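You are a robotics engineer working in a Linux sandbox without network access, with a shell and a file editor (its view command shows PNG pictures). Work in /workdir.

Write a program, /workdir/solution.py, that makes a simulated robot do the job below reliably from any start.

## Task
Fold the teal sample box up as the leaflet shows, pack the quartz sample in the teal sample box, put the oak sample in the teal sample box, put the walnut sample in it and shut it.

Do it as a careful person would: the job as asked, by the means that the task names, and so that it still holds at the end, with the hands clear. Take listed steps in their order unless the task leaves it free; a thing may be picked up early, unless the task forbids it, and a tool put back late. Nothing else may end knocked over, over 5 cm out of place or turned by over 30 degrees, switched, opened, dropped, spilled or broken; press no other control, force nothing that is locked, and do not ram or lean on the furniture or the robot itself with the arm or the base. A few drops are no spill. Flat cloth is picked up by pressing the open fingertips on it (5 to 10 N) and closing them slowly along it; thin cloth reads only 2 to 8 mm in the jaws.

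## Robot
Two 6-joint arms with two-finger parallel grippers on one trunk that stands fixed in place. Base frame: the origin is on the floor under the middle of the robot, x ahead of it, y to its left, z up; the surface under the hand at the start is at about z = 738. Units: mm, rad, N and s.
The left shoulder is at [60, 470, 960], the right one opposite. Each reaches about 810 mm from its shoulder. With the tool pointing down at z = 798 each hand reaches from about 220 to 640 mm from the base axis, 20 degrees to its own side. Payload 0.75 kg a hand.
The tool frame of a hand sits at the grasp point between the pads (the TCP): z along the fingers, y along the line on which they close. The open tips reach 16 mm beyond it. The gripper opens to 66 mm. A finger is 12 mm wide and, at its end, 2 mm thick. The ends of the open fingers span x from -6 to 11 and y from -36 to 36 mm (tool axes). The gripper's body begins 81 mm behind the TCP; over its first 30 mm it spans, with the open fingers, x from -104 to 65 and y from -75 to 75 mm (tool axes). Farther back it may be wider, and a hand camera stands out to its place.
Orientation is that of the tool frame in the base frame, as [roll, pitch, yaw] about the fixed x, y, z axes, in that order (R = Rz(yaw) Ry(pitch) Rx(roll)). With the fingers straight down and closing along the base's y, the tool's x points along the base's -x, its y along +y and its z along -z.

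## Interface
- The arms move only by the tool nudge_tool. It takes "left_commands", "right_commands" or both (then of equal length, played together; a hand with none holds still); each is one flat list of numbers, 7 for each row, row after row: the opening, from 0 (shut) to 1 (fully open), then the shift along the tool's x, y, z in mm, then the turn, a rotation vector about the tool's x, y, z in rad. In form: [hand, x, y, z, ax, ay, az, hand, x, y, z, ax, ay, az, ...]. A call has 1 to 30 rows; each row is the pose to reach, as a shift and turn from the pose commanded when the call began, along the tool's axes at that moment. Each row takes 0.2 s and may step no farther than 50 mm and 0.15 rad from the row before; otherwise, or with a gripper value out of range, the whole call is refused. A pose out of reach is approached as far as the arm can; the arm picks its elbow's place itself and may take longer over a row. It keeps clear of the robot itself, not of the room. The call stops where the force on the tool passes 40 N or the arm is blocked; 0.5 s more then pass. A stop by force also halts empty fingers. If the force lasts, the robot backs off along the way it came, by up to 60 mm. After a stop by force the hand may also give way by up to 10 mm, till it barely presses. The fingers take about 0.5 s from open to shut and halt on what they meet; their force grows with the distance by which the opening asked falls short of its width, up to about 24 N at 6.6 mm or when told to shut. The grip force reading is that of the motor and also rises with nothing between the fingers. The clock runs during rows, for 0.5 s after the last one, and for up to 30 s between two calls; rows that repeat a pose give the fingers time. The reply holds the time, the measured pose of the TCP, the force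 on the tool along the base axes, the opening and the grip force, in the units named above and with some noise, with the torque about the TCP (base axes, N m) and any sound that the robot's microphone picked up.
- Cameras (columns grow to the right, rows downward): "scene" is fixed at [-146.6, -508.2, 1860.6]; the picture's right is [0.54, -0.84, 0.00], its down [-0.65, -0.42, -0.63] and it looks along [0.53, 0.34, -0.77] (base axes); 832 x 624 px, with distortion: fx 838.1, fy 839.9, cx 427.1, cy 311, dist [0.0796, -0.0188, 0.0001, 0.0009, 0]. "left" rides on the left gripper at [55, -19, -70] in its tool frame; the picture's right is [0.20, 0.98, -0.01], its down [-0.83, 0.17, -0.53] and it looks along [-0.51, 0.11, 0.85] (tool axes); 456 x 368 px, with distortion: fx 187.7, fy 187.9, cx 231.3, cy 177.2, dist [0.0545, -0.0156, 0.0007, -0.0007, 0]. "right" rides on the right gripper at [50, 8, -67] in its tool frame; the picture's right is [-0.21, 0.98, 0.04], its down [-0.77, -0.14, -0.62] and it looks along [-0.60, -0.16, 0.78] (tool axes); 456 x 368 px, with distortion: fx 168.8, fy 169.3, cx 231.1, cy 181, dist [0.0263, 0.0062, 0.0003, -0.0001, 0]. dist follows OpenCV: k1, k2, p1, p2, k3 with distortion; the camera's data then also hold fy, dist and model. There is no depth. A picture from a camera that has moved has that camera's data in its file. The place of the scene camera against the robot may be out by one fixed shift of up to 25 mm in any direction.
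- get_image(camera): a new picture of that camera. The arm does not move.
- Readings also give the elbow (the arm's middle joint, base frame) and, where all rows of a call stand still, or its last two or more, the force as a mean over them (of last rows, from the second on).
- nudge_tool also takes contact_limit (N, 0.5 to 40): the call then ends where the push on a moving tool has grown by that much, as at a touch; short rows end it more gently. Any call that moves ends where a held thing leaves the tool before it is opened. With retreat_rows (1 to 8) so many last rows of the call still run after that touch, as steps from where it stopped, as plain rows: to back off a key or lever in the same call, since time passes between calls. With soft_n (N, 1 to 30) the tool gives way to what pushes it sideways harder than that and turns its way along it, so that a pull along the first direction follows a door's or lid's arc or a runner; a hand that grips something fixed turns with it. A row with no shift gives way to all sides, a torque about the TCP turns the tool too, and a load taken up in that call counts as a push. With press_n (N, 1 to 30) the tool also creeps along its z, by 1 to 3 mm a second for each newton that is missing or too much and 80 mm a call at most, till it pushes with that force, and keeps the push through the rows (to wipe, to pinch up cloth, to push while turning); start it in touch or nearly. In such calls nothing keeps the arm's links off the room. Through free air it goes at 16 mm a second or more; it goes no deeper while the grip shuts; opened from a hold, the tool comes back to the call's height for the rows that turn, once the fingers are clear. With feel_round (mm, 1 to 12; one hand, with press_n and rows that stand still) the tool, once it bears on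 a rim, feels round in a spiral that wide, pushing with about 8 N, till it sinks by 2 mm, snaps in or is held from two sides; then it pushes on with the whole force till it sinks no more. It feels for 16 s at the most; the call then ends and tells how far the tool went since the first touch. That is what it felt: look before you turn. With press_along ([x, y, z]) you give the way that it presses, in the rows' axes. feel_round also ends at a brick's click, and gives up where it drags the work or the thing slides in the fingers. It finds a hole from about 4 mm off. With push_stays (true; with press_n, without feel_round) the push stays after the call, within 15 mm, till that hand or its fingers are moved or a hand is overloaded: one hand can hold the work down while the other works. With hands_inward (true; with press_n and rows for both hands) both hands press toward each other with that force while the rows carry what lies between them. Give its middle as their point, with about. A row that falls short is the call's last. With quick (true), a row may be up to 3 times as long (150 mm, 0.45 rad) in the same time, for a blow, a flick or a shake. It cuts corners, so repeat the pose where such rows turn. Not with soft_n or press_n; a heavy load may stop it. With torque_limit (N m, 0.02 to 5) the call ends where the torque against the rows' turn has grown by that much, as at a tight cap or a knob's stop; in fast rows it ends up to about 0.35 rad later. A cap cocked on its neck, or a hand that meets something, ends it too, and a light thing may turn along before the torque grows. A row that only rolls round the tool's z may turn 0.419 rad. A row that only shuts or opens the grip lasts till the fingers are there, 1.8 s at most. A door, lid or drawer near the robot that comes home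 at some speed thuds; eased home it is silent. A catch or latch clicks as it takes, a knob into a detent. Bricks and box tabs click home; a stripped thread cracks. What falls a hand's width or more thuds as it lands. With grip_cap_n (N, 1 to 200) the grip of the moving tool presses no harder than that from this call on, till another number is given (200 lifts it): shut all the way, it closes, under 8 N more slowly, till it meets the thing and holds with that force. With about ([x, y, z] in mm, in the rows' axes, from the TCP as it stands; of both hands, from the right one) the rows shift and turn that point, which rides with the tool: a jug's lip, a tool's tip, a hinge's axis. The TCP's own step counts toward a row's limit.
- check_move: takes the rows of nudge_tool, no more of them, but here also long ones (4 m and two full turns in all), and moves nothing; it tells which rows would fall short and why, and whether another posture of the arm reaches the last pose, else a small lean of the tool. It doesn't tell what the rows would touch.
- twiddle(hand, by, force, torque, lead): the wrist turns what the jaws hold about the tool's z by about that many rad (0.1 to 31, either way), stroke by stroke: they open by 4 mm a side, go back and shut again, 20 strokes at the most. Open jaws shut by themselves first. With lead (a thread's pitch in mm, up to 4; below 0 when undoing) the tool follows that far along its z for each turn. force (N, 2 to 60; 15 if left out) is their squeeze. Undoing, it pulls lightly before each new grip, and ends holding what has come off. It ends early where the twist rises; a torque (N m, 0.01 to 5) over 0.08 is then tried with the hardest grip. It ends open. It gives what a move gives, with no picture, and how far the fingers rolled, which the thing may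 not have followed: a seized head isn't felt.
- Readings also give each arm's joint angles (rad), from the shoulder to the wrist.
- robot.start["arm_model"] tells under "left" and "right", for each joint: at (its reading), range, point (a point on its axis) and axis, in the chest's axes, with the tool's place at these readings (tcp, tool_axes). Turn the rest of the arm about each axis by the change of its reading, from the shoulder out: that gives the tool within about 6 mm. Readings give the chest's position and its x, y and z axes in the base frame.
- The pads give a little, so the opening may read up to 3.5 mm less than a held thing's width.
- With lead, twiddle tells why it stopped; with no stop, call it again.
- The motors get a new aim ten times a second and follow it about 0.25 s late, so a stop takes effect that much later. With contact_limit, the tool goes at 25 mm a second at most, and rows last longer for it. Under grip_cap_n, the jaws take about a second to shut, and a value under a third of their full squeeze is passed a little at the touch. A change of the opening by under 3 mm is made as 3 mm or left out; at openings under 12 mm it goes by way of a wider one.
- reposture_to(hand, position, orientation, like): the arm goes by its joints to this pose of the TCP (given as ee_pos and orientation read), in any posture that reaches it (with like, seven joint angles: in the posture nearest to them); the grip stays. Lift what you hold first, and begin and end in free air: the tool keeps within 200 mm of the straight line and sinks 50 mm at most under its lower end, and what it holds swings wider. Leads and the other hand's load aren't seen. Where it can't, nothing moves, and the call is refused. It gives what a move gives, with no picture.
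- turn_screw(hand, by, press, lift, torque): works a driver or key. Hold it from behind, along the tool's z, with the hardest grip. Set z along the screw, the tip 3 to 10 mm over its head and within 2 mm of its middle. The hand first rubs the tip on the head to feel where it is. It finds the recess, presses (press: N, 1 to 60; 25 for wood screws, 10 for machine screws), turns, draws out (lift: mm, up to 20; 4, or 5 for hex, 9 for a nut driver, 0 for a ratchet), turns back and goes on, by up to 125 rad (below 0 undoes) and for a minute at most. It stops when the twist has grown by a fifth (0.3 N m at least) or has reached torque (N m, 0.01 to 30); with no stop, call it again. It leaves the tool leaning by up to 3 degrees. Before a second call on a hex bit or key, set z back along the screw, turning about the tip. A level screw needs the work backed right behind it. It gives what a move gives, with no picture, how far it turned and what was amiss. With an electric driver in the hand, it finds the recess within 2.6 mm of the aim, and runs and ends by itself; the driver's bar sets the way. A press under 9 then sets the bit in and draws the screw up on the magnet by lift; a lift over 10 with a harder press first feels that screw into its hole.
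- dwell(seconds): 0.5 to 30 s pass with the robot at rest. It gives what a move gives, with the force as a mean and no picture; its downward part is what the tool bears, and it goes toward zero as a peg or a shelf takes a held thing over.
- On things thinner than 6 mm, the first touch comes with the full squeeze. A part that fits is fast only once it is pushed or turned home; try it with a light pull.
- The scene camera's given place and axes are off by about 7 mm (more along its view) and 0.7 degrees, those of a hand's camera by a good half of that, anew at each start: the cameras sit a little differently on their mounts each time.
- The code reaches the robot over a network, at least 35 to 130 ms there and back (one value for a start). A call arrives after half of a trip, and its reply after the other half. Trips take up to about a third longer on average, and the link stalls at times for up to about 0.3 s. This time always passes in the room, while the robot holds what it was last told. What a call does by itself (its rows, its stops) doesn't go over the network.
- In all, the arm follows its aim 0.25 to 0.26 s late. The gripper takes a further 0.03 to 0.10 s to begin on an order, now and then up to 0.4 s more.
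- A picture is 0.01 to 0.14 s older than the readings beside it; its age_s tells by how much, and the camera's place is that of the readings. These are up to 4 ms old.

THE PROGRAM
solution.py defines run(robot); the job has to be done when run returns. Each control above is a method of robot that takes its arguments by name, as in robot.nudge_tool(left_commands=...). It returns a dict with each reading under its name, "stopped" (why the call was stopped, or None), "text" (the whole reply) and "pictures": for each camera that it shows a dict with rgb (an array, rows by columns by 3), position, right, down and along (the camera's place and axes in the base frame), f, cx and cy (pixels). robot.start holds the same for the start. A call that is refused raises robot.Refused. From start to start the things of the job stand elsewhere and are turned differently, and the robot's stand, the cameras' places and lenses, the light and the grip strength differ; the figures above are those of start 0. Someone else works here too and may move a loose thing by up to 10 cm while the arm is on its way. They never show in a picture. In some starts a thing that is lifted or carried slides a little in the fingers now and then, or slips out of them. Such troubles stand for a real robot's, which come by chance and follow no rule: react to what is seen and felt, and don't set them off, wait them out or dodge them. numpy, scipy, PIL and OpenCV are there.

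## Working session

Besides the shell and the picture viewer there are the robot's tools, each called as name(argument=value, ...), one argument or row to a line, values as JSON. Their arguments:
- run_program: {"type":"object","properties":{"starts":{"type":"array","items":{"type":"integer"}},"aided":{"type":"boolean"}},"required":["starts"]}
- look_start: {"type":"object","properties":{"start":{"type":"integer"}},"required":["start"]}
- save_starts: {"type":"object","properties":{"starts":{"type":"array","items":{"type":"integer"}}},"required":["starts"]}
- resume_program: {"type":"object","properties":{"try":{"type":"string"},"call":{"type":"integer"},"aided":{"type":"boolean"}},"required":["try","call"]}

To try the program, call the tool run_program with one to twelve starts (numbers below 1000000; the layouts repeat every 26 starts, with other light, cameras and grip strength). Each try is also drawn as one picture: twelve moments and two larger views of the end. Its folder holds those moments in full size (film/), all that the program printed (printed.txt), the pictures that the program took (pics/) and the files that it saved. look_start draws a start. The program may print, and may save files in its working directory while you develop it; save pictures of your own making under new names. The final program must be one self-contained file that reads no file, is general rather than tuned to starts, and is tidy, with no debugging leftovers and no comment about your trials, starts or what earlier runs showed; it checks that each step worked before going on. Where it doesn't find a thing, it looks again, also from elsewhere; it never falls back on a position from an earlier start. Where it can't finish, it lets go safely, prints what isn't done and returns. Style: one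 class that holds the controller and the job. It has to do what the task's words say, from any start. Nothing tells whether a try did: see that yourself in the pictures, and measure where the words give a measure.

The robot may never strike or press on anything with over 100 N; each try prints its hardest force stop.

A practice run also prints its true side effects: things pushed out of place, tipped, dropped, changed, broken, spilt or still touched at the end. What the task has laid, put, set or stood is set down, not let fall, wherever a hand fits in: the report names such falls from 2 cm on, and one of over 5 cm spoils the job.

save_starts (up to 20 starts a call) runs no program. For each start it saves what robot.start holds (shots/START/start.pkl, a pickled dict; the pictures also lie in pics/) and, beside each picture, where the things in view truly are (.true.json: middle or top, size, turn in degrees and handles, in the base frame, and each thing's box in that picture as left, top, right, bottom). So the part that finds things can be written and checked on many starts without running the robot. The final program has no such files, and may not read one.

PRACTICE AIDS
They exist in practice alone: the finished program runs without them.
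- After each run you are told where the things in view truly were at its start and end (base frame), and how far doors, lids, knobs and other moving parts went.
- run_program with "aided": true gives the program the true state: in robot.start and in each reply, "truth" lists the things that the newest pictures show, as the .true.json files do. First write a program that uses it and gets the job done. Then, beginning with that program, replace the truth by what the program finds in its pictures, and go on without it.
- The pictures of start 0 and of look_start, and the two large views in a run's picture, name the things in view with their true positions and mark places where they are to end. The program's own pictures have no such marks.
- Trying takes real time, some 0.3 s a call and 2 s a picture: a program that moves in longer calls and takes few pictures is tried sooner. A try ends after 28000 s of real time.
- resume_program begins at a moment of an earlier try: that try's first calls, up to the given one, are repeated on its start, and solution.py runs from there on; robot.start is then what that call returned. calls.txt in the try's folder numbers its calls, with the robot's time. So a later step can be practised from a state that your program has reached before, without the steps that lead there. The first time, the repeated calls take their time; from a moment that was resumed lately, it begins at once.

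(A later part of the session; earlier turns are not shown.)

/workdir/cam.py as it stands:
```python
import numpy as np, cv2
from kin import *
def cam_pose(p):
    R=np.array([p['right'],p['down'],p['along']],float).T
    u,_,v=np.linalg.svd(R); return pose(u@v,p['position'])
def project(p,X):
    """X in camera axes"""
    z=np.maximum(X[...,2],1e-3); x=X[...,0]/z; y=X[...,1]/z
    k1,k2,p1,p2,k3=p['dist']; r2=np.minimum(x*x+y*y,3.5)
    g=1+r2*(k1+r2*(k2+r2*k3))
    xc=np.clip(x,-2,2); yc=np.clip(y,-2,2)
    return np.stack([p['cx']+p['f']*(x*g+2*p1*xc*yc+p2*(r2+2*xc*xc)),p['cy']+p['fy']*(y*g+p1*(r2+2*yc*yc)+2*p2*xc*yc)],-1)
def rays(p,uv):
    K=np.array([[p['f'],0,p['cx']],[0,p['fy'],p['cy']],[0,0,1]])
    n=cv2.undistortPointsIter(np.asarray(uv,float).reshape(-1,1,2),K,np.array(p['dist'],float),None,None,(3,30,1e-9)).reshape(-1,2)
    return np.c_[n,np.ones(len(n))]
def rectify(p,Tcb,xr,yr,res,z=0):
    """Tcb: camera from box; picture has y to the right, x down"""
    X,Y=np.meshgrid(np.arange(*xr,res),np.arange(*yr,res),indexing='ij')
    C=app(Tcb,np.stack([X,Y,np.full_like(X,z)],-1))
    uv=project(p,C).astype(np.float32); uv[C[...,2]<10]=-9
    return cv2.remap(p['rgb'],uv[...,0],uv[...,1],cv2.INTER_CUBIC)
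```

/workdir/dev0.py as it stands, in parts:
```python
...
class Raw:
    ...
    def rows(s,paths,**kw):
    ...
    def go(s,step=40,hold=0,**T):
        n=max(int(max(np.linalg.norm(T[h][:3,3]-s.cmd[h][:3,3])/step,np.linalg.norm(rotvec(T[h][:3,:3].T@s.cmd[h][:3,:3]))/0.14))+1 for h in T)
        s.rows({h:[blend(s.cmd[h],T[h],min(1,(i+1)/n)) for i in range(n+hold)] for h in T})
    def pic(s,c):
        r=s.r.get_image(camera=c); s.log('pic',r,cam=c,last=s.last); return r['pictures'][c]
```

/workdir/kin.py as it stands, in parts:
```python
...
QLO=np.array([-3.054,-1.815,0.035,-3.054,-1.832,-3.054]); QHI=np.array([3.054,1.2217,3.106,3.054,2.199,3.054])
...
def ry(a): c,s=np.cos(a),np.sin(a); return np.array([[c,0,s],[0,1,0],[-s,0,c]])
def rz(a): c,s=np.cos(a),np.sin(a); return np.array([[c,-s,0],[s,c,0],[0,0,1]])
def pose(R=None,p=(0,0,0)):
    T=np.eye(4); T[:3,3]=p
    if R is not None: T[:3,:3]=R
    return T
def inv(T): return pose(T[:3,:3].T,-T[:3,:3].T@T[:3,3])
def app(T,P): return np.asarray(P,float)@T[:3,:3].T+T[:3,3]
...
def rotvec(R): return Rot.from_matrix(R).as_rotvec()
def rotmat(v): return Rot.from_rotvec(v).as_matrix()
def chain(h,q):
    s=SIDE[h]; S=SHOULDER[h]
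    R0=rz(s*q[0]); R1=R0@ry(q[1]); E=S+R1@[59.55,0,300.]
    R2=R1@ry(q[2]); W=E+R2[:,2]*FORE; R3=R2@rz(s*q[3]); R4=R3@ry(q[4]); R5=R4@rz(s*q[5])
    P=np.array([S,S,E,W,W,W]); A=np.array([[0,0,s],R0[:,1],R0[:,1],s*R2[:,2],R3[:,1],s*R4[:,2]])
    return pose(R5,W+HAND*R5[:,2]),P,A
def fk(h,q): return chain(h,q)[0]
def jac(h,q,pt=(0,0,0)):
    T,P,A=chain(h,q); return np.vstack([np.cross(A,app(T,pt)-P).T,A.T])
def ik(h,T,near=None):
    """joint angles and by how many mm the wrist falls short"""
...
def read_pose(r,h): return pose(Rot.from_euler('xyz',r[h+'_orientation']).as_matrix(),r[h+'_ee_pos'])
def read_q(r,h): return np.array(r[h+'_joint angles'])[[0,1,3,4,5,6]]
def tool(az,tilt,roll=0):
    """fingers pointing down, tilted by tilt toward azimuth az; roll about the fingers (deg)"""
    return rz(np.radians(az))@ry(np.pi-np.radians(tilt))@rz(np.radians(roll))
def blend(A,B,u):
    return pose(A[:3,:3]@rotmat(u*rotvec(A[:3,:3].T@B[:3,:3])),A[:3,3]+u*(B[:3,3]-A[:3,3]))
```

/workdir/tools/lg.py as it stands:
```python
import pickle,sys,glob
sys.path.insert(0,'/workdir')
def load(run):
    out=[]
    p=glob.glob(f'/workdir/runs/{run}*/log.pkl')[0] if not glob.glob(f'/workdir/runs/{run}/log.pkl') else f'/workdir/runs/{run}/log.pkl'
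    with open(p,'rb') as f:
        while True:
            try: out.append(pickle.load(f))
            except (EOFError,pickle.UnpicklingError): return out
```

View /workdir/pics/a.png

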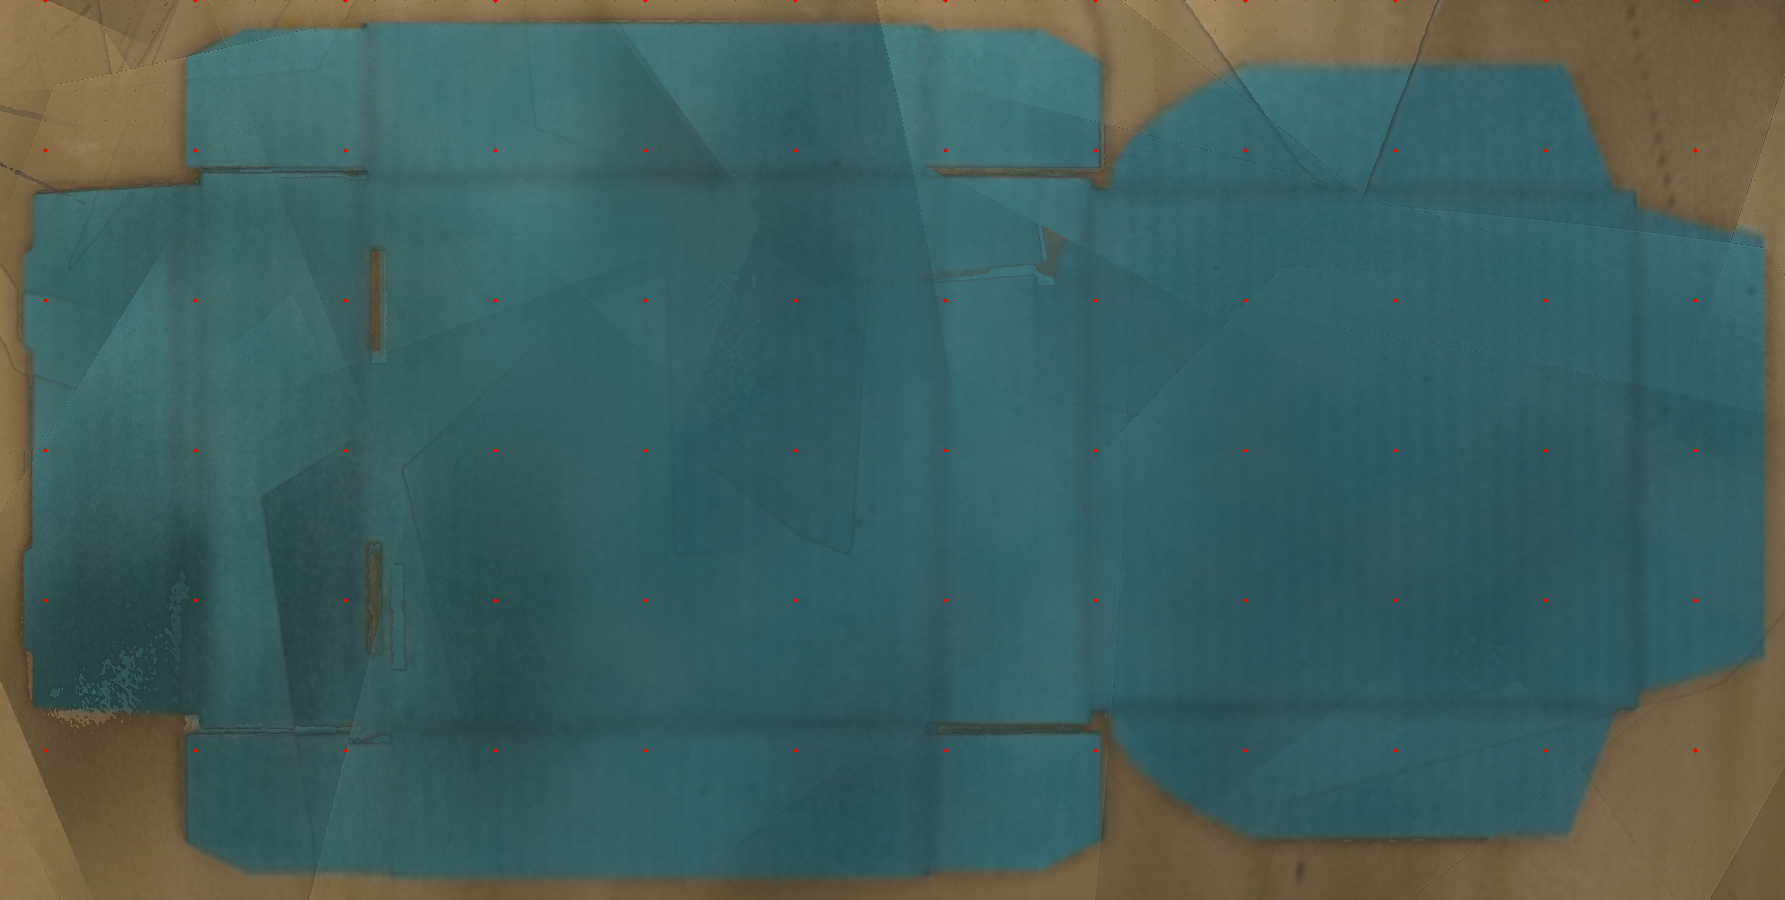

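```bash
cd /workdir; cat > tools/a4.py <<'E'
from lg import *
from cam import *
from scipy.optimize import least_squares
np.set_printoptions(linewidth=200,suppress=True,precision=1)
out=pickle.load(open('cal.pkl','rb')); poses=pickle.load(open('../shots/poses.pkl','rb'))
def grav(h,q):
    T,P,A=chain(h,q)
    M=[(1,.79,P[1]+.7*(P[2]-P[1])),(2,.74,P[2]+.62*(P[3]-P[2])),(5,.85,app(T,[-4,0,-105]))]
    return np.array([sum(m*9.81e-3*np.cross(c-P[j],[0,0,-1])@A[j] for k,m,c in M if k>=j) for j in range(6)])
if __name__=='__main__':
 for s in (0,1):
  st=pickle.load(open(f'../shots/{s}/start.pkl','rb')); B=pose(rz(poses[s][1]),poses[s][0])
  for h in ('left','right'):
    M=inv(read_pose(st,h))@cam_pose(st['pictures'][h]); D=[]
    for s_,e,T,Hs in out:
        if s_!=s or e['cam']!=h: continue
        Tr=cam_pose(e['r']['pictures'][h])@inv(M); q=ik(h,Tr,read_q(e['last'],h))[0]
        C=np.linalg.inv(Hs+1e-9*np.eye(6))*1.0+np.diag([.3**2]*3+[.002**2]*3)
        D.append((q,grav(h,q),T,np.linalg.cholesky(np.linalg.inv(C)).T,Tr))
    def pred(x,d):
        q,g=d[:2]; dq=x[:6]*1e-3; dq[1:5]+=1e-3*(x[12:16]*g[1:5]+x[16:20]*np.tanh(g[1:5]/.03))
        return fk(h,q+dq)
    def f(x):
        Mx=M@pose(rotmat(x[9:12]*1e-3),x[6:9]); r=[]
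        for d in D:
            E=d[2]@inv(B)@pred(x,d)@Mx; r.append(d[3]@np.r_[E[:3,3],rotvec(E[:3,:3])])
        return np.r_[np.concatenate(r),x/np.r_[[50]*6,[3]*3,[8]*3,[50]*4,[20]*4]]
    S=least_squares(f,np.zeros(20),loss='soft_l1'); S=least_squares(f,S.x,loss='cauchy'); x=S.x
    print(s,h,len(D),'off',x[:6],'mount',x[6:12],'flex',x[12:16],'play',x[16:20])
    print('  chi',np.linalg.norm(S.fun[:-20].reshape(-1,6),axis=1))
    print('  tip err',np.array([app(pred(x,d),[0,0,16])-app(d[4],[0,0,16]) for d in D[:5]]).round(0).tolist())
E
cd tools; python3 a4.py
```

```text
0 left 20 off [ -9.7  13.7 -23.    4.5  34.8 -10.7] mount [-2.1 -0.6 -1.8 -9.8 -2.5 -0.5] flex [-1.7  3.7 13.2 -0.3] play [ 2.1 -3.1 -2.9  2. ]
  chi [2.9 4.  8.4 1.5 2.1 0.9 3.1 2.9 5.2 3.2 5.1 2.  1.2 1.3 4.6 5.2 6.1 2.7 2.7 4.6]
  tip err [[1.0, 6.0, 1.0], [-1.0, 6.0, 4.0], [-0.0, 4.0, 1.0], [-2.0, 5.0, 2.0], [3.0, 8.0, 2.0]]
0 right 9 off [  15.   234.8 -117.6  -76.6  169.1  -75.2] mount [ -5.    2.8  -0.9  -4.2 -24.7  -1.9] flex [ -9.2 -46.1  39.7 107.2] play [  1.6  -2.9 -23.1 -23.1]
  chi [36.1 23.2 37.6 15.  23.3 13.5 25.3 67.7 14.9]
  tip err [[18.0, 30.0, -3.0], [25.0, 29.0, -17.0], [14.0, 21.0, 1.0], [39.0, 34.0, -3.0], [23.0, 19.0, -4.0]]
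1 left 20 off [  42.6   18.9  -10.3 -124.3   -1.5   -6.1] mount [-2.5  0.4 -2.2 -3.1  2.8  3.6] flex [-1.1  0.  -7.8 -0.7] play [ 2.7 -1.6  1.1  2.7]
  chi [ 5.   1.4  4.7  4.   3.1  1.3  2.6  4.8  2.   4.2  2.3 59.7  2.2  4.   1.1  4.4  5.5  1.3  2.4  6.1]
  tip err [[8.0, -5.0, 2.0], [-7.0, 1.0, -15.0], [4.0, -0.0, -2.0], [3.0, 1.0, -3.0], [-1.0, -9.0, 7.0]]
1 right 20 off [  5.8  -0.5   5.3   7.2 -31.2  56.8] mount [ -3.    2.1  -0.1 -12.5   1.    2. ] flex [ 0.5 -0.4 -9.9 -4.8] play [-0.1  0.8  1.3 -0.8]
  chi [6.9 7.9 4.2 2.8 3.3 6.1 1.5 3.4 9.1 4.2 2.2 3.3 2.3 2.2 3.6 0.8 1.8 2.4 2.2 2. ]
  tip err [[0.0, 7.0, -3.0], [-3.0, 8.0, -2.0], [-0.0, 6.0, -1.0], [0.0, 5.0, -1.0], [-0.0, 6.0, -1.0]]
```

```bash
cd /workdir
cat > solution.py <<'E'
import sys; sys.path.insert(0,'/workdir')
from dev0 import *
def run(robot):
    s=Raw(robot); rng=np.random.default_rng(1)
    T0={'left':pose(tool(-40,25,0),[400,170,850]),'right':pose(tool(60,30,20),[400,-170,850])}
    s.go(**T0)
    q0={h:ik(h,T0[h])[0] for h in H}; q=dict(q0)
    for k in range(14):
        d=rng.choice([-1,1],6)*rng.uniform(.002,.012,6)
        for j in range(6):
            e=q['left'][j]-q0['left'][j]
            if abs(e)>.05: d[j]=-np.sign(e)*abs(d[j])
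        for i in range(6):
            n=1 if k%2 else 3
            s.rows({h:[fk(h,q[h]+d*(m+1)/n) for m in range(n)] for h in H})
            for h in H: q[h]=q[h]+d
    s.go(left=pose(tool(-90,70,0),[400,20,930]),right=pose(tool(90,0,0),[400,-110,900]))
    for o in (1,0):
        s.open['right']=o
        for roll in (0,45,90,135,180) if o else (180,90,0):
            s.go(right=pose(tool(90,0,roll),[400,-110,950]),left=pose(tool(-90,60,0),[400,10,950]),hold=3); s.pic('left')
E
```

```text
(no output)
```

run_program(
  starts=[1],
  aided=true,
)

```text
start 1: the program ran to its end; ended at 108 s after 102 calls; force stops 0; side effects: none; picture: runs/005_start1/film.png
truly, at the start (base frame, mm): teal sample box middle [433.0, 4.0, 744.0], turned 10.0 degrees; quartz sample middle [353.0, -285.0, 752.0], turned 177.0 degrees; teal sample box inside top [433.0, 6.0, 745.0], turned 10.0 degrees; oak sample middle [490.0, -388.0, 752.0], turned 115.0 degrees; walnut sample middle [369.0, -420.0, 752.0], turned -111.0 degrees; teal sample box left side middle [317.0, -16.0, 744.0], turned to 0.0 degrees (shut 90.0, open 0.0); teal sample box left back ear middle [296.0, 104.0, 744.0], turned to 0.0 degrees (shut 90.0, open 0.0); teal sample box back wall middle [412.0, 125.0, 744.0], turned to -0.0 degrees (shut 90.0, open 0.0); teal sample box left front ear middle [339.0, -137.0, 744.0], turned to -0.0 degrees (shut 90.0, open 0.0); teal sample box front wall middle [454.0, -116.0, 744.0], turned to -0.0 degrees (shut 90.0, open 0.0); teal sample box right side middle [548.0, 25.0, 744.0], turned to 0.0 degrees (shut 90.0, open 0.0); teal sample box wall top middle [459.0, -145.0, 744.0], turned to -0.0 degrees (shut 90.0, open 0.0);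 teal sample box right back ear middle [527.0, 144.0, 744.0], turned to 0.0 degrees (shut 90.0, open 0.0); teal sample box left lid wing middle [285.0, 225.0, 744.0], turned to 0.0 degrees (shut 90.0, open 0.0); teal sample box lid middle [391.0, 240.0, 744.0], turned to 0.0 degrees (shut 90.0, open 0.0); teal sample box inner wall middle [464.0, -173.0, 744.0], turned to 0.0 degrees (shut 90.0, open 0.0)
truly, at the end (base frame, mm): teal sample box middle [433.0, 4.0, 744.0], turned 10.0 degrees; quartz sample middle [353.0, -285.0, 752.0], turned 177.0 degrees; teal sample box inside top [433.0, 6.0, 745.0], turned 10.0 degrees; oak sample middle [490.0, -388.0, 752.0], turned 115.0 degrees; walnut sample middle [369.0, -420.0, 752.0], turned -111.0 degrees; teal sample box left side middle [317.0, -16.0, 744.0], turned to 0.0 degrees (shut 90.0, open 0.0); teal sample box front wall middle [454.0, -116.0, 744.0], turned to -0.0 degrees (shut 90.0, open 0.0); teal sample box left front ear middle [339.0, -137.0, 744.0], turned to -0.0 degrees (shut 90.0, open 0.0); teal sample box wall top middle [459.0, -145.0, 744.0], turned to -0.0 degrees (shut 90.0, open 0.0); teal sample box inner wall middle [464.0, -173.0, 744.0], turned to 0.0 degrees (shut 90.0, open 0.0); teal sample box back wall middle [412.0, 125.0, 744.0], turned to -0.0 degrees (shut 90.0, open 0.0); teal sample box left back ear middle [296.0, 104.0, 744.0], turned to 0.0 degrees (shut 90.0, open 0.0); teal sample box right side middle [548.0, 25.0, 744.0], turned to 0.0 degrees (shut 90.0, open 0.0); teal sample box right front ear middle [569.0, -96.0, 744.0], turned to -0.0 degrees (shut 90.0, open 0.0); teal sample box right back ear middle [527.0, 144.0, 744.0], turned to 0.0 degrees (shut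 90.0, open 0.0); teal sample box lid middle [391.0, 240.0, 744.0], turned to 0.0 degrees (shut 90.0, open 0.0)
truly, parts that move: teal sample box left side turns from 90 (shut) to 0 (open) degrees: 0 at the start, 0 to 0 on the way, 0 at the end; teal sample box left back ear turns from 90 (shut) to 0 (open) degrees: 0 at the start, 0 to 0 on the way, 0 at the end; teal sample box back wall turns from 90 (shut) to 0 (open) degrees: -0 at the start, -0 to -0 on the way, -0 at the end; teal sample box left front ear turns from 90 (shut) to 0 (open) degrees: -0 at the start, -0 to -0 on the way, -0 at the end; teal sample box front wall turns from 90 (shut) to 0 (open) degrees: -0 at the start, -0 to -0 on the way, -0 at the end; teal sample box right side turns from 90 (shut) to 0 (open) degrees: 0 at the start, 0 to 0 on the way, 0 at the end; teal sample box wall top turns from 90 (shut) to 0 (open) degrees: -0 at the start, -0 to -0 on the way, -0 at the end; teal sample box right back ear turns from 90 (shut) to 0 (open) degrees: 0 at the start, 0 to 0 on the way, 0 at the end
```

```bash
cd /workdir/tools; python3 -c "import matplotlib; print(matplotlib.__version__)"; cat > plot.py <<'E'
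import numpy as np,cv2
def plots(rows,fn,w=1200,h=130):
    out=[]
    for name,series in rows:
        im=np.full((h,w,3),255,np.uint8); lo=min(np.nanmin(s) for s in series); hi=max(np.nanmax(s) for s in series)+1e-9
        Y=lambda v:int(h-5-(v-lo)/(hi-lo)*(h-10))
        if lo<0<hi: cv2.line(im,(0,Y(0)),(w,Y(0)),(200,200,200))
        for s,c in zip(series,[(255,0,0),(0,0,255),(0,160,0),(0,0,0),(200,0,200)]):
            cv2.polylines(im,[np.int32([[i*w/len(s),Y(v)] for i,v in enumerate(s)])],False,c,1,cv2.LINE_AA)
        cv2.putText(im,f'{name} {lo:.1f}..{hi:.1f}',(3,12),0,.45,(0,0,0)); im[-1]=0; out.append(im)
    cv2.imwrite(fn,np.vstack(out))
def grid(ims,n,fn,scale=1):
    ims=[cv2.resize(i,None,fx=scale,fy=scale,interpolation=cv2.INTER_AREA) for i in ims]
    h=max(i.shape[0] for i in ims); w=max(i.shape[1] for i in ims)
    G=np.zeros((h*-(-len(ims)//n),w*n,3),np.uint8)
    for k,i in enumerate(ims): G[k//n*h:k//n*h+i.shape[0],k%n*w:k%n*w+i.shape[1]]=i
    cv2.imwrite(fn,G[...,::-1])
E
cat > a5.py <<'E'
from lg import *
from kin import *
from plot import *
L=load('005'); M=[e for e in L if e['kind']=='move'][1:85]
E={h:np.array([ik(h,read_pose(e['r'],h))[0]-ik(h,e['cmd'][h])[0] for e in M])*1000 for h in ('left','right')}
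Q=np.array([ik('left',e['cmd']['left'])[0] for e in M])*1000; dQ=np.diff(Q,axis=0,prepend=Q[:1])
plots([(f'j{j}',[E['left'][:,j],E['right'][:,j],dQ[:,j]]) for j in range(6)],'../pics/a.png')
for e in L[-16:]:
    if e['kind']=='move': print(e['r']['left_ee_pos'],e['r']['right_ee_pos'],[l for l in e['r']['text'].split('\n') if 'short' in l])
grid([(255*(e['r']['pictures']['left']['rgb']/255)**.6).astype(np.uint8) for e in L if e['kind']=='pic'],4,'../pics/b.png',.8)
E
python3 a5.py
```

```text
[396.9, 12.2, 938.5] [400.4, -111.4, 935.4] []
[397.0, 12.2, 938.5] [401.4, -109.8, 939.1] []
[397.0, 12.2, 938.5] [401.5, -110.9, 939.2] []
[397.0, 12.2, 938.5] [401.1, -111.1, 939.2] []
[397.0, 12.2, 938.6] [400.9, -110.2, 939.0] []
[397.0, 12.2, 938.6] [401.9, -109.8, 939.1] []
[397.0, 12.2, 938.6] [400.8, -111.1, 939.7] []
[397.0, 12.2, 938.6] [400.5, -111.4, 939.8] []Traceback (most recent call last):
  File "<string>", line 1, in <module>
    import matplotlib; print(matplotlib.__version__)
    ^^^^^^^^^^^^^^^^^
ModuleNotFoundError: No module named 'matplotlib'
```

View /workdir/pics/a.png

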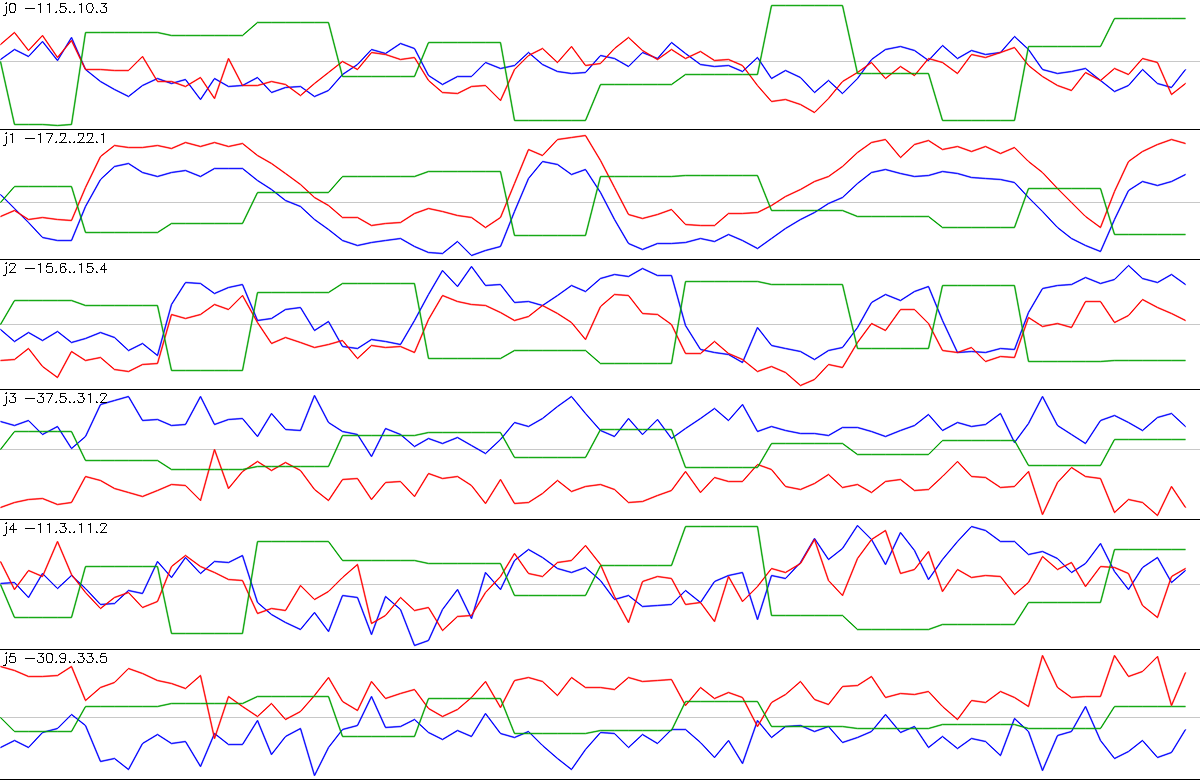

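View /workdir/pics/b.png

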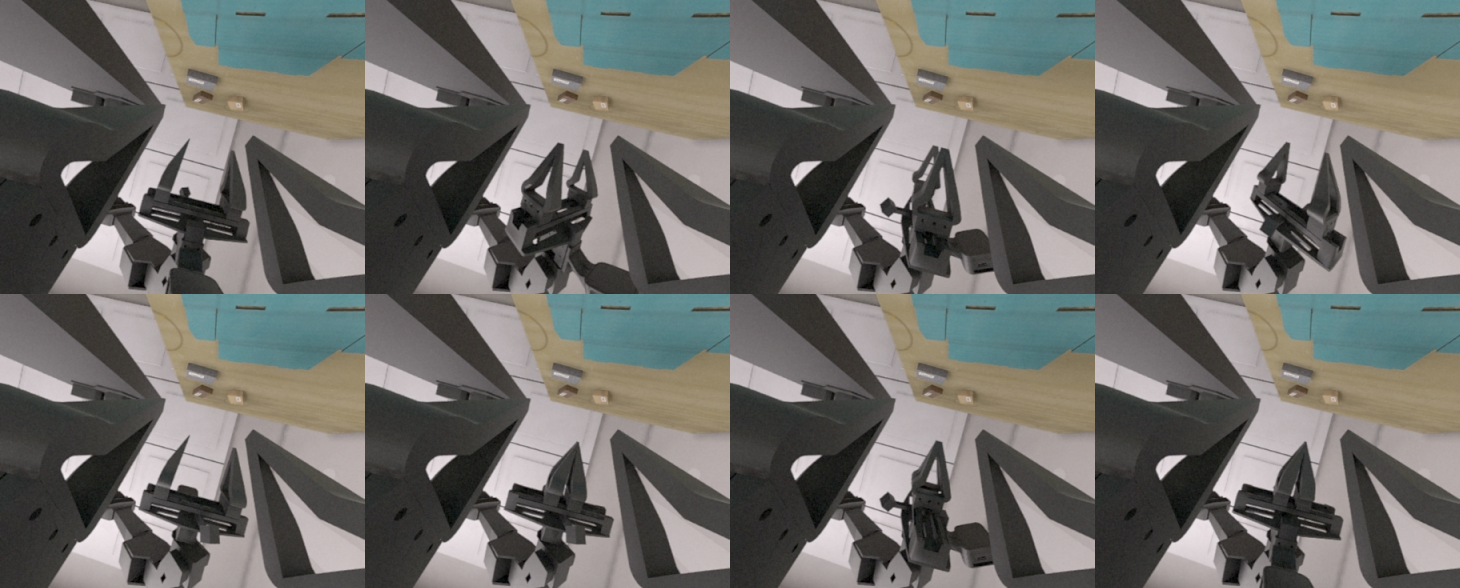

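```bash
cd /workdir/tools; cat > a6.py <<'E'
from lg import *
from cam import *
from plot import *
np.set_printoptions(linewidth=200,suppress=True,precision=1)
L=load('005'); P=[e for e in L if e['kind']=='pic']
OFF={'left':np.array([42.6,15,-12,-124.3,1,-6.1])*1e-3,'right':np.array([5.8,-2,5,7.2,-34,56.8])*1e-3}
st=L[0]['r']; M=inv(read_pose(st,'left'))@cam_pose(st['pictures']['left'])@pose(rotmat([-.003,.003,.0036]),[-2.5,.4,-2.2])
ims=[]
for k,ax in ((0,1),(7,1),(6,0)):
    e=P[k]; T={h:fk(h,ik(h,read_pose(e['last'],h),read_q(e['last'],h))[0]+OFF[h]) for h in OFF}
    p=dict(e['r']['pictures']['left']); p['rgb']=(255*(p['rgb']/255)**.6).astype(np.uint8)
    F=pose(np.array([[0,0,1],np.eye(3)[ax],np.cross([0,0,1],np.eye(3)[ax])]).T)
    im=rectify(p,inv(T['left']@M)@T['right']@F,(-170.,30.),(-110.,90.),.4).copy()
    for a in range(-160,30,20):
        for b in range(-100,90,20): cv2.circle(im,(int((b+110)*2.5),int((a+170)*2.5)),3 if a==0 and b==0 else 1,(255,0,0),-1)
    ims.append(im)
grid(ims,3,'../pics/a.png')
for e in load('004_start0')[38:50]:
    print(e['kind'],[t['centre'] for t in e['r']['truth'] if t['name']=='teal sample box'],len(e['r']['truth']),end='; ')
Mv=[e for e in L if e['kind']=='move'][1:85]
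for h in OFF:
    D=np.array([rotvec((inv(e['cmd'][h])@read_pose(e['r'],h))[:3,:3]) for e in Mv])*1e3
    print('\n',D.mean(0),D.std(0),st[h+'_orientation'], np.std([(ik(h,read_pose(e['r'],h))[0]-read_q(e['r'],h))*1e3 for e in Mv],0), rotvec(read_pose(st,h)[:3,:3].T@np.array(st['arm_model'][h]['tool_axes']).T)*1e3)
E
python3 a6.py
```

```text
move [[460.0, -36.0, 739.0]] 16; pic [[460.0, -36.0, 739.0]] 16; move [[460.0, -36.0, 739.0]] 16; pic [[460.0, -36.0, 739.0]] 16; move [[466.0, -34.0, 739.0]] 16; pic [[466.0, -34.0, 739.0]] 16; move [[437.0, -88.0, 739.0]] 16; pic [[437.0, -88.0, 739.0]] 16; move [[429.0, -95.0, 739.0]] 16; move [[429.0, -95.0, 739.0]] 16; pic [[429.0, -95.0, 739.0]] 16; move [[429.0, -95.0, 739.0]] 16; 
 [ 5.1  2.7 -2.3] [ 2.6 15.3  3.6] [3.126, -0.01, 3.135] [0.7 0.7 0.9 2.1 1.3 2.6] [-0.8  0.8 -0.3]

 [ 7.   8.3 -3.5] [ 2.6 14.   4.9] [-3.138, -0.016, -3.141] [0.7 0.8 0.8 2.2 1.1 2.6] [ 0.1 -0.9 -0.2]
```

View /workdir/pics/a.png

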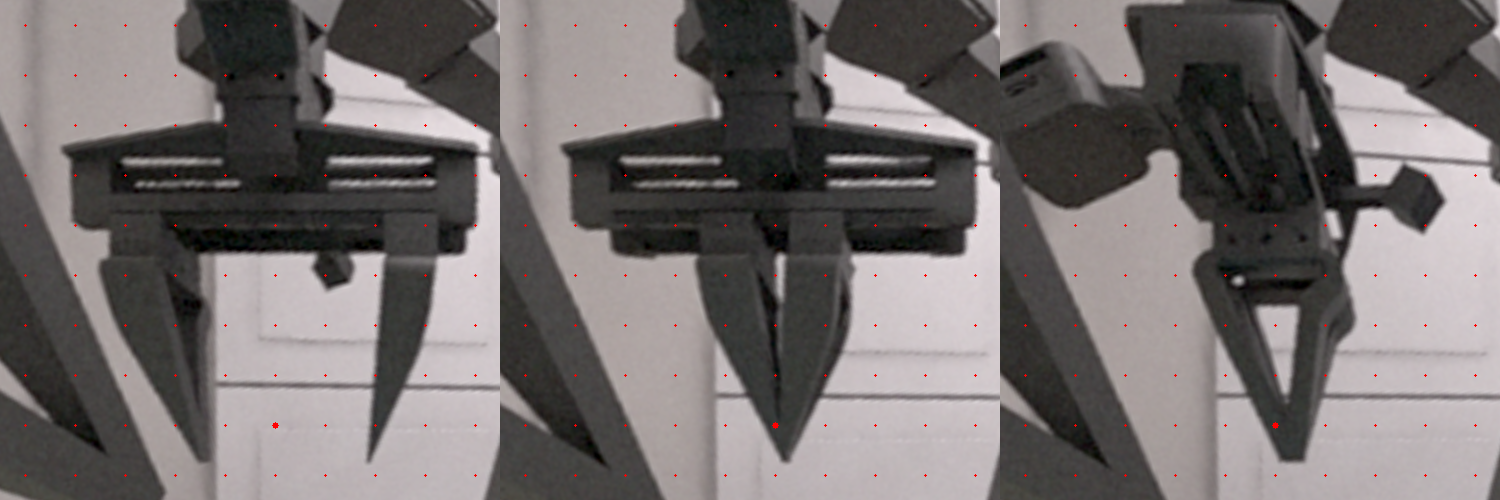

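```bash
cd /workdir/tools; python3 -c "
from lg import *
S=set()
for run in ['004_start0','004_start1']:
  for e in load(run):
    if e['kind']=='move':
        for l in e['r']['text'].split('\n'):
            if not l.startswith(('left_','right_','t:','chest')) and 'allow' not in l: S.add((l[:330],str(e['r']['stopped'])[:20]))
        K=e['r'].keys()
for l in list(S)[:5]: print(l)
print(K)
"
```

```text
('right hand out of reach, approached as far as the arm can: row 7 (row 7: joint 6 at its end (1 is at the shoulder); short by 4.0 mm and 0.052 rad)', 'None')
('right hand out of reach, approached as far as the arm can: row 1 (row 1: joint 6 at its end (1 is at the shoulder); short by 6.0 mm and 0.122 rad)', 'None')
('stops so far: 1, the hardest at 50 N', 'None')
('right hand out of reach, approached as far as the arm can: row 10 (row 10: joint 6 at its end (1 is at the shoulder); short by 5.0 mm and 0.105 rad)', 'None')
('left hand out of reach, approached as far as the arm can: row 3 (row 3: joint 6 at its end (1 is at the shoulder); short by 11.0 mm and 0.052 rad)', 'None')
dict_keys(['stopped', 'text', 't', 'left_ee_pos', 'left_orientation', 'left_ft_force', 'left_wrist_torque', 'left_gripper_width', 'left_grip_force', 'left_joint angles', 'left_elbow', 'right_ee_pos', 'right_orientation', 'right_ft_force', 'right_wrist_torque', 'right_gripper_width', 'right_grip_force', 'right_joint angles', 'right_elbow', 'right hand out of reach, approached as far as the arm can', "right joints allow a turn about the tool's z of", 'chest position', 'chest axes', 'stops so far', 'truth', 'pictures'])
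```

```bash
cd /workdir; cat > motion.py <<'E'
import re
from kin import *
HANDS=('left','right')
TIP=pose(None,[2.0,0.0,15.0])
FRICTION=np.array([3.0,12.0,7.0,3.0,3.5,2.0])*1e-3
class Halt(Exception): pass
def heading(az,tilt):
    a,t=np.radians([az,tilt]); return np.array([np.sin(t)*np.cos(a),np.sin(t)*np.sin(a),-np.cos(t)])
def orient(az,tilt,yaz):
    """fingers tilted from straight down toward az; their closing line points (seen before tilting) to yaz"""
    a=np.radians(az)
    return rotmat(np.radians(tilt)*np.array([np.sin(a),-np.cos(a),0]))@rz(np.radians(yaz-90))@ry(np.pi)
class Motion:
    def __init__(s,robot):
        s.robot=robot; s.last=robot.start
        s.cmd={h:read_pose(s.last,h) for h in HANDS}
        s.jaw={h:min(66.,s.last[h+'_gripper_width']) for h in HANDS}
        s.off={h:np.zeros(6) for h in HANDS}
        s.want={h:s.joints(h) for h in HANDS}
        s.lean={h:np.zeros(6) for h in HANDS}
        s.bias={h:np.zeros(6) for h in HANDS}
        s.box=np.eye(4)
    def joints(s,h):
        q=read_q(s.last,h); J=jac(h,q)[:3]
        return q+J.T@np.linalg.solve(J@J.T+np.eye(3)*100**2,np.array(s.last[h+'_ee_pos'])-fk(h,q)[:3,3])
    def tip(s,h,q=None): return fk(h,(s.joints(h) if q is None else q)+s.off[h])@TIP
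    def goal(s,h): return s.tip(h,s.want[h])
    def solve(s,h,T,near=None):
        q,short=ik(h,T@inv(TIP),None if near is None else near+s.off[h]); q=q-s.off[h]
        return q,min((-short-4)/200,(QHI-q).min()-.025,(q-QLO).min()-.025)
    def play(s,Q,jaws=None,**kw):
        n=len(next(iter(Q.values())))
        for i in range(0,n,30):
            args={};rows={}
            for h in Q:
                I=inv(s.cmd[h]); rows[h]=[]; args[h+'_commands']=[]; lean=s.lean[h]; want=s.want[h]
                for k in range(i,min(n,i+30)):
                    q=Q[h][k]; lean=np.clip(lean+(q-want)/.0015,-1,1); want=q
                    T=fk(h,np.clip(q+FRICTION*lean-s.bias[h],QLO,QHI)); D=I@T
                    if jaws and h in jaws: s.jaw[h]=jaws[h][k]
                    rows[h].append((T,want,lean)); args[h+'_commands']+=[float(x) for x in (s.jaw[h]/66,*D[:3,3],*rotvec(D[:3,:3]))]
            s.last=s.robot.nudge_tool(**args,**kw)
            m=re.search(r'(?:stopped in|as the arm can:) row (\d+)',s.last['text'])
            for h in Q: s.cmd[h],s.want[h],s.lean[h]=rows[h][int(m.group(1))-1 if m else -1]
            if s.last['stopped']:
                for h in Q: s.cmd[h]=read_pose(s.last,h); s.want[h]=s.joints(h); s.lean[h]=np.zeros(6)
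            s.note('move')
            if m or s.last['stopped']: raise Halt(s.last['stopped'] or [l for l in s.last['text'].split('\n') if 'arm can' in l][0])
    def note(s,*a,**k): pass
    def path(s,speed=60,hold=0,jaw=None,**P):
        """straight lines through tip poses (base frame), lists of equal length"""
        P={h:[s.goal(h)]+(list(v) if isinstance(v,list) else [v]) for h,v in P.items()}
        Q={h:[s.want[h]] for h in P}
        for k in range(1,len(next(iter(P.values())))):
            n=max(int(max(np.linalg.norm(v[k][:3,3]-v[k-1][:3,3])/(speed*.2),np.linalg.norm(rotvec(v[k][:3,:3].T@v[k-1][:3,:3]))/min(.1,speed*.0015)))+1 for v in P.values())
            for h,v in P.items():
                for i in range(n):
                    q,room=s.solve(h,blend(v[k-1],v[k],(i+1)/n),Q[h][-1])
                    if room<0 or abs(q-Q[h][-1]).max()>1: raise Halt(f'{h} cannot reach {v[k][:3,3].round()} {q.round(2)} {room:.3f}')
                    Q[h].append(q)
        Q={h:q[1:]+q[-1:]*hold for h,q in Q.items()}
        s.play(Q,{h:np.r_[np.linspace(s.jaw[h],w,len(Q[h])-hold+1)[1:],[w]*hold] for h,w in (jaw or {}).items()})
    def swing(s,**T):
        """joint-space move"""
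        E={}
        for h in T:
            E[h],room=s.solve(h,T[h])
            if room<0: raise Halt(f'{h} cannot reach {T[h][:3,3].round()} {E[h].round(2)} {room:.3f}')
        n=2
        for h in T:
            F=[fk(h,s.want[h]+u*(E[h]-s.want[h])) for u in np.linspace(0,1,9)]
            n=max(n,int(8*1.57*max(max(np.linalg.norm(a[:3,3]-b[:3,3])/36,np.linalg.norm(rotvec(a[:3,:3].T@b[:3,:3]))/.125) for a,b in zip(F,F[1:])))+2)
        s.play({h:[s.want[h]+(.5-.5*np.cos(np.pi*(i+1)/n))*(E[h]-s.want[h]) for i in range(n)] for h in T})
    def settle(s,*hands,tol=1.0):
        for k in range(4):
            Q={}
            for h in hands:
                if np.linalg.norm(s.tip(h)[:3,3]-s.goal(h)[:3,3])>tol:
                    q=s.joints(h); Q[h]=[s.want[h]]; e=q-s.want[h]
                    s.bias[h]=np.clip(s.bias[h]+.7*e,-.04,.04); s.want[h]=s.want[h]+np.sign(e)*np.maximum(abs(e)-.001,0)
            if not Q: return
            s.play(Q)
    def grip(s,h,w,rows=3):
        s.jaw[h]=w; s.play({h:[s.want[h]]*rows})
    def at(s,p,R): return s.box@pose(R,p)
E
cat > dev.py <<'E'
import pickle,time,os,sys,traceback
from motion import *
np.set_printoptions(linewidth=200,suppress=True,precision=1)
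SHORT={'left side':'Ls','right side':'Rs','left front ear':'Lfe','right front ear':'Rfe','left back ear':'Lbe','right back ear':'Rbe','front wall':'fw','wall top':'wt','inner wall':'iw','back wall':'bw','lid':'lid','left lid wing':'Lw','right lid wing':'Rw','lid flap':'flap'}
class Dev:
    calls=0
    def begin(s):
        s.f=open('log.pkl','wb'); s.txt=open('log.txt','w'); s.tag=''; s.shown={}; s.prev={}
        pickle.dump(dict(kind='start',r=s.robot.start),s.f)
    def say(s,*a): print(*a,file=s.txt,flush=True)
    def angles(s,r=None):
        return {SHORT[t['name'][16:]]:t['now'] for t in (r or s.last).get('truth',[]) if 'now' in t}
    def true_box(s,r=None):
        th={t['name'][16:]:t for t in (r or s.last).get('truth',[]) if t['name'].startswith('teal')}
        M={'':(0,0),'left side':(-91.5,0),'right side':(91.5,0),'front wall':(0,-96.5),'back wall':(0,96.6)}
        ks=[k for k in M if k in th]
        if len(ks)<2: return None
        A=np.array([[*M[k],0] for k in ks]); B=np.array([th[k].get('pivot',th[k]['centre']) for k in ks]); a=A-A.mean(0); b=B-B.mean(0)
        y=np.arctan2((a[:,0]*b[:,1]-a[:,1]*b[:,0]).sum(),(a[:,:2]*b[:,:2]).sum()); s.tilt=th.get('',{}).get('tilt')
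        return pose(rz(y),B.mean(0)-rz(y)@A.mean(0))
    def state(s): return {k:v for k,v in s.__dict__.items() if k not in('robot','f','txt','last','views')}
    def note(s,kind,r=None,**k):
        s.calls+=1
        pickle.dump(dict(kind=kind,r=r or s.last,last=s.last,state=s.state(),n=s.calls,**k),s.f); s.f.flush()
        if kind!='move': return
        out=f'{s.calls} {s.tag}'
        for h in HANDS:
            I=inv(s.box); p=(I@s.tip(h))[:3,3]; g=(I@s.goal(h))[:3,3]
            key=np.r_[p,g,s.last[h+'_gripper_width']]
            if h in s.prev and abs(key-s.prev[h]).max()<1: continue
            s.prev[h]=key
            out+=' %s(%.0f %.0f %.1f|%.0f %.0f %.0f|w%.0f)'%(h[0].upper(),*p,*(p-g),s.last[h+'_gripper_width'])
        A=s.angles(); B=s.true_box()
        if B is not None:
            D=inv(s.box)@B; A.update(bx=D[0,3],by=D[1,3],bz=D[2,3],byaw=np.degrees(np.arctan2(D[1,0],D[0,0])),tilt=s.tilt or 0)
        for n,a in A.items():
            if abs(a-s.shown.get(n,0))>=1.2: out+=f' {n}={a:.0f}'; s.shown[n]=a
        for l in s.last['text'].split('\n'):
            if not l.startswith(('left_','right_','t:','chest','stops so')) and 'allow' not in l: out+=' !'+l[:200]
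        s.say(out)
    def snap(s,*cams):
        for c in cams or ('scene',):
            r=s.robot.get_image(camera=c); s.note('pic',r,cam=c)
    def restore(s,run,call):
        sys.path.insert(0,'/workdir/tools'); from lg import load
        e=[e for e in load(run) if e.get('n')==call][0]; s.__dict__.update(e['state']); s.shown={}; s.prev={}
        s.say('restored',np.array(e['last']['left_ee_pos'])-s.last['left_ee_pos'],np.array(e['last']['right_ee_pos'])-s.last['right_ee_pos'])
class X(Dev,Motion):
    def __init__(s,robot):
        Motion.__init__(s,robot); s.begin()
    def known(s):
        s.off={'left':np.array([42.6,15,-12,-124.3,1,-6.1])*1e-3,'right':np.array([5.8,2,5,7.2,-34,56.8])*1e-3}
        c,y=pickle.load(open('/workdir/shots/poses.pkl','rb'))[1]; s.box=pose(rz(y),c)
E
cat > tools/show.py <<'E'
from lg import *
from plot import *
from cam import *
# show.py run [first last] : contact sheet of the pictures; scene pictures cropped round the box
L=[e for e in load(sys.argv[1]) if e['kind']=='pic']
if len(sys.argv)>2: L=[e for e in L if int(sys.argv[2])<=e['n']<=int(sys.argv[3])]
if len(sys.argv)>4: L=[e for e in L if e['cam'][0] in sys.argv[4]]
ims=[]
for e in L:
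    p=e['r']['pictures'][e['cam']]; im=p['rgb']
    if e['cam']=='scene':
        X=app(inv(cam_pose(p))@e['state']['box'],[0,20,40]); c=project(p,X); k=456/(p['f']*520/X[2])
        im=cv2.warpAffine(im,np.array([[k,0,228-k*c[0]],[0,k,184-k*c[1]]]),(456,368),flags=cv2.INTER_CUBIC)
    im=(255*(im/255)**.7).astype(np.uint8); cv2.putText(im,f"{e['n']} {e['cam'][0]} {e['state']['tag']}",(3,16),0,.6,(255,255,0),2); ims.append(im)
n=min(len(ims),3 if len(ims)<=6 else 4 if len(ims)<=16 else 6)
grid(ims,n,'/workdir/pics/a.png',min(1,1400/456/n))
E
cat > solution.py <<'E'
import sys; sys.path.insert(0,'/workdir')
from dev import *
def run(robot):
    s=X(robot); s.known(); at=s.at
    RL=orient(-65,35,25); s.jaw['left']=0
    s.swing(left=at([0,70,60],RL)); s.settle('left')
    for z in (10,4,2,0,-2,-5,-10,-15): s.path(left=at([0,70,z],RL),speed=30); s.say('   F',s.last['left_ft_force'])
    s.jaw['right']=0
    for tag,R in (('A',orient(10,40,10)),('B',orient(30,35,120))):
        s.tag=tag
        s.swing(right=at([-155,-40,110],R)); s.path(right=at([-155,-40,15],R)); s.settle('right')
        for p in ([-155,-40,2],[-155,-40,-4],[-146,-40,-4],[-142,-40,-4],[-138,-40,-4],[-134,-40,-3],[-134,-40,3],[-134,-40,10],[-130,-40,20]):
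            s.path(right=at(p,R),speed=20)
        s.snap('scene','right')
        if s.angles().get('Ls',0)>10:
            for x in (-115,-130,-100,-125,-90,-120,-75,-110,-60,-105): s.path(right=at([x,-40,35],R),speed=40)
            s.snap('scene','right')
            for i in range(3): s.grip('right',0,15)
            break
        s.path(right=at([-155,-40,110],R))
E
```

```text
(no output)
```

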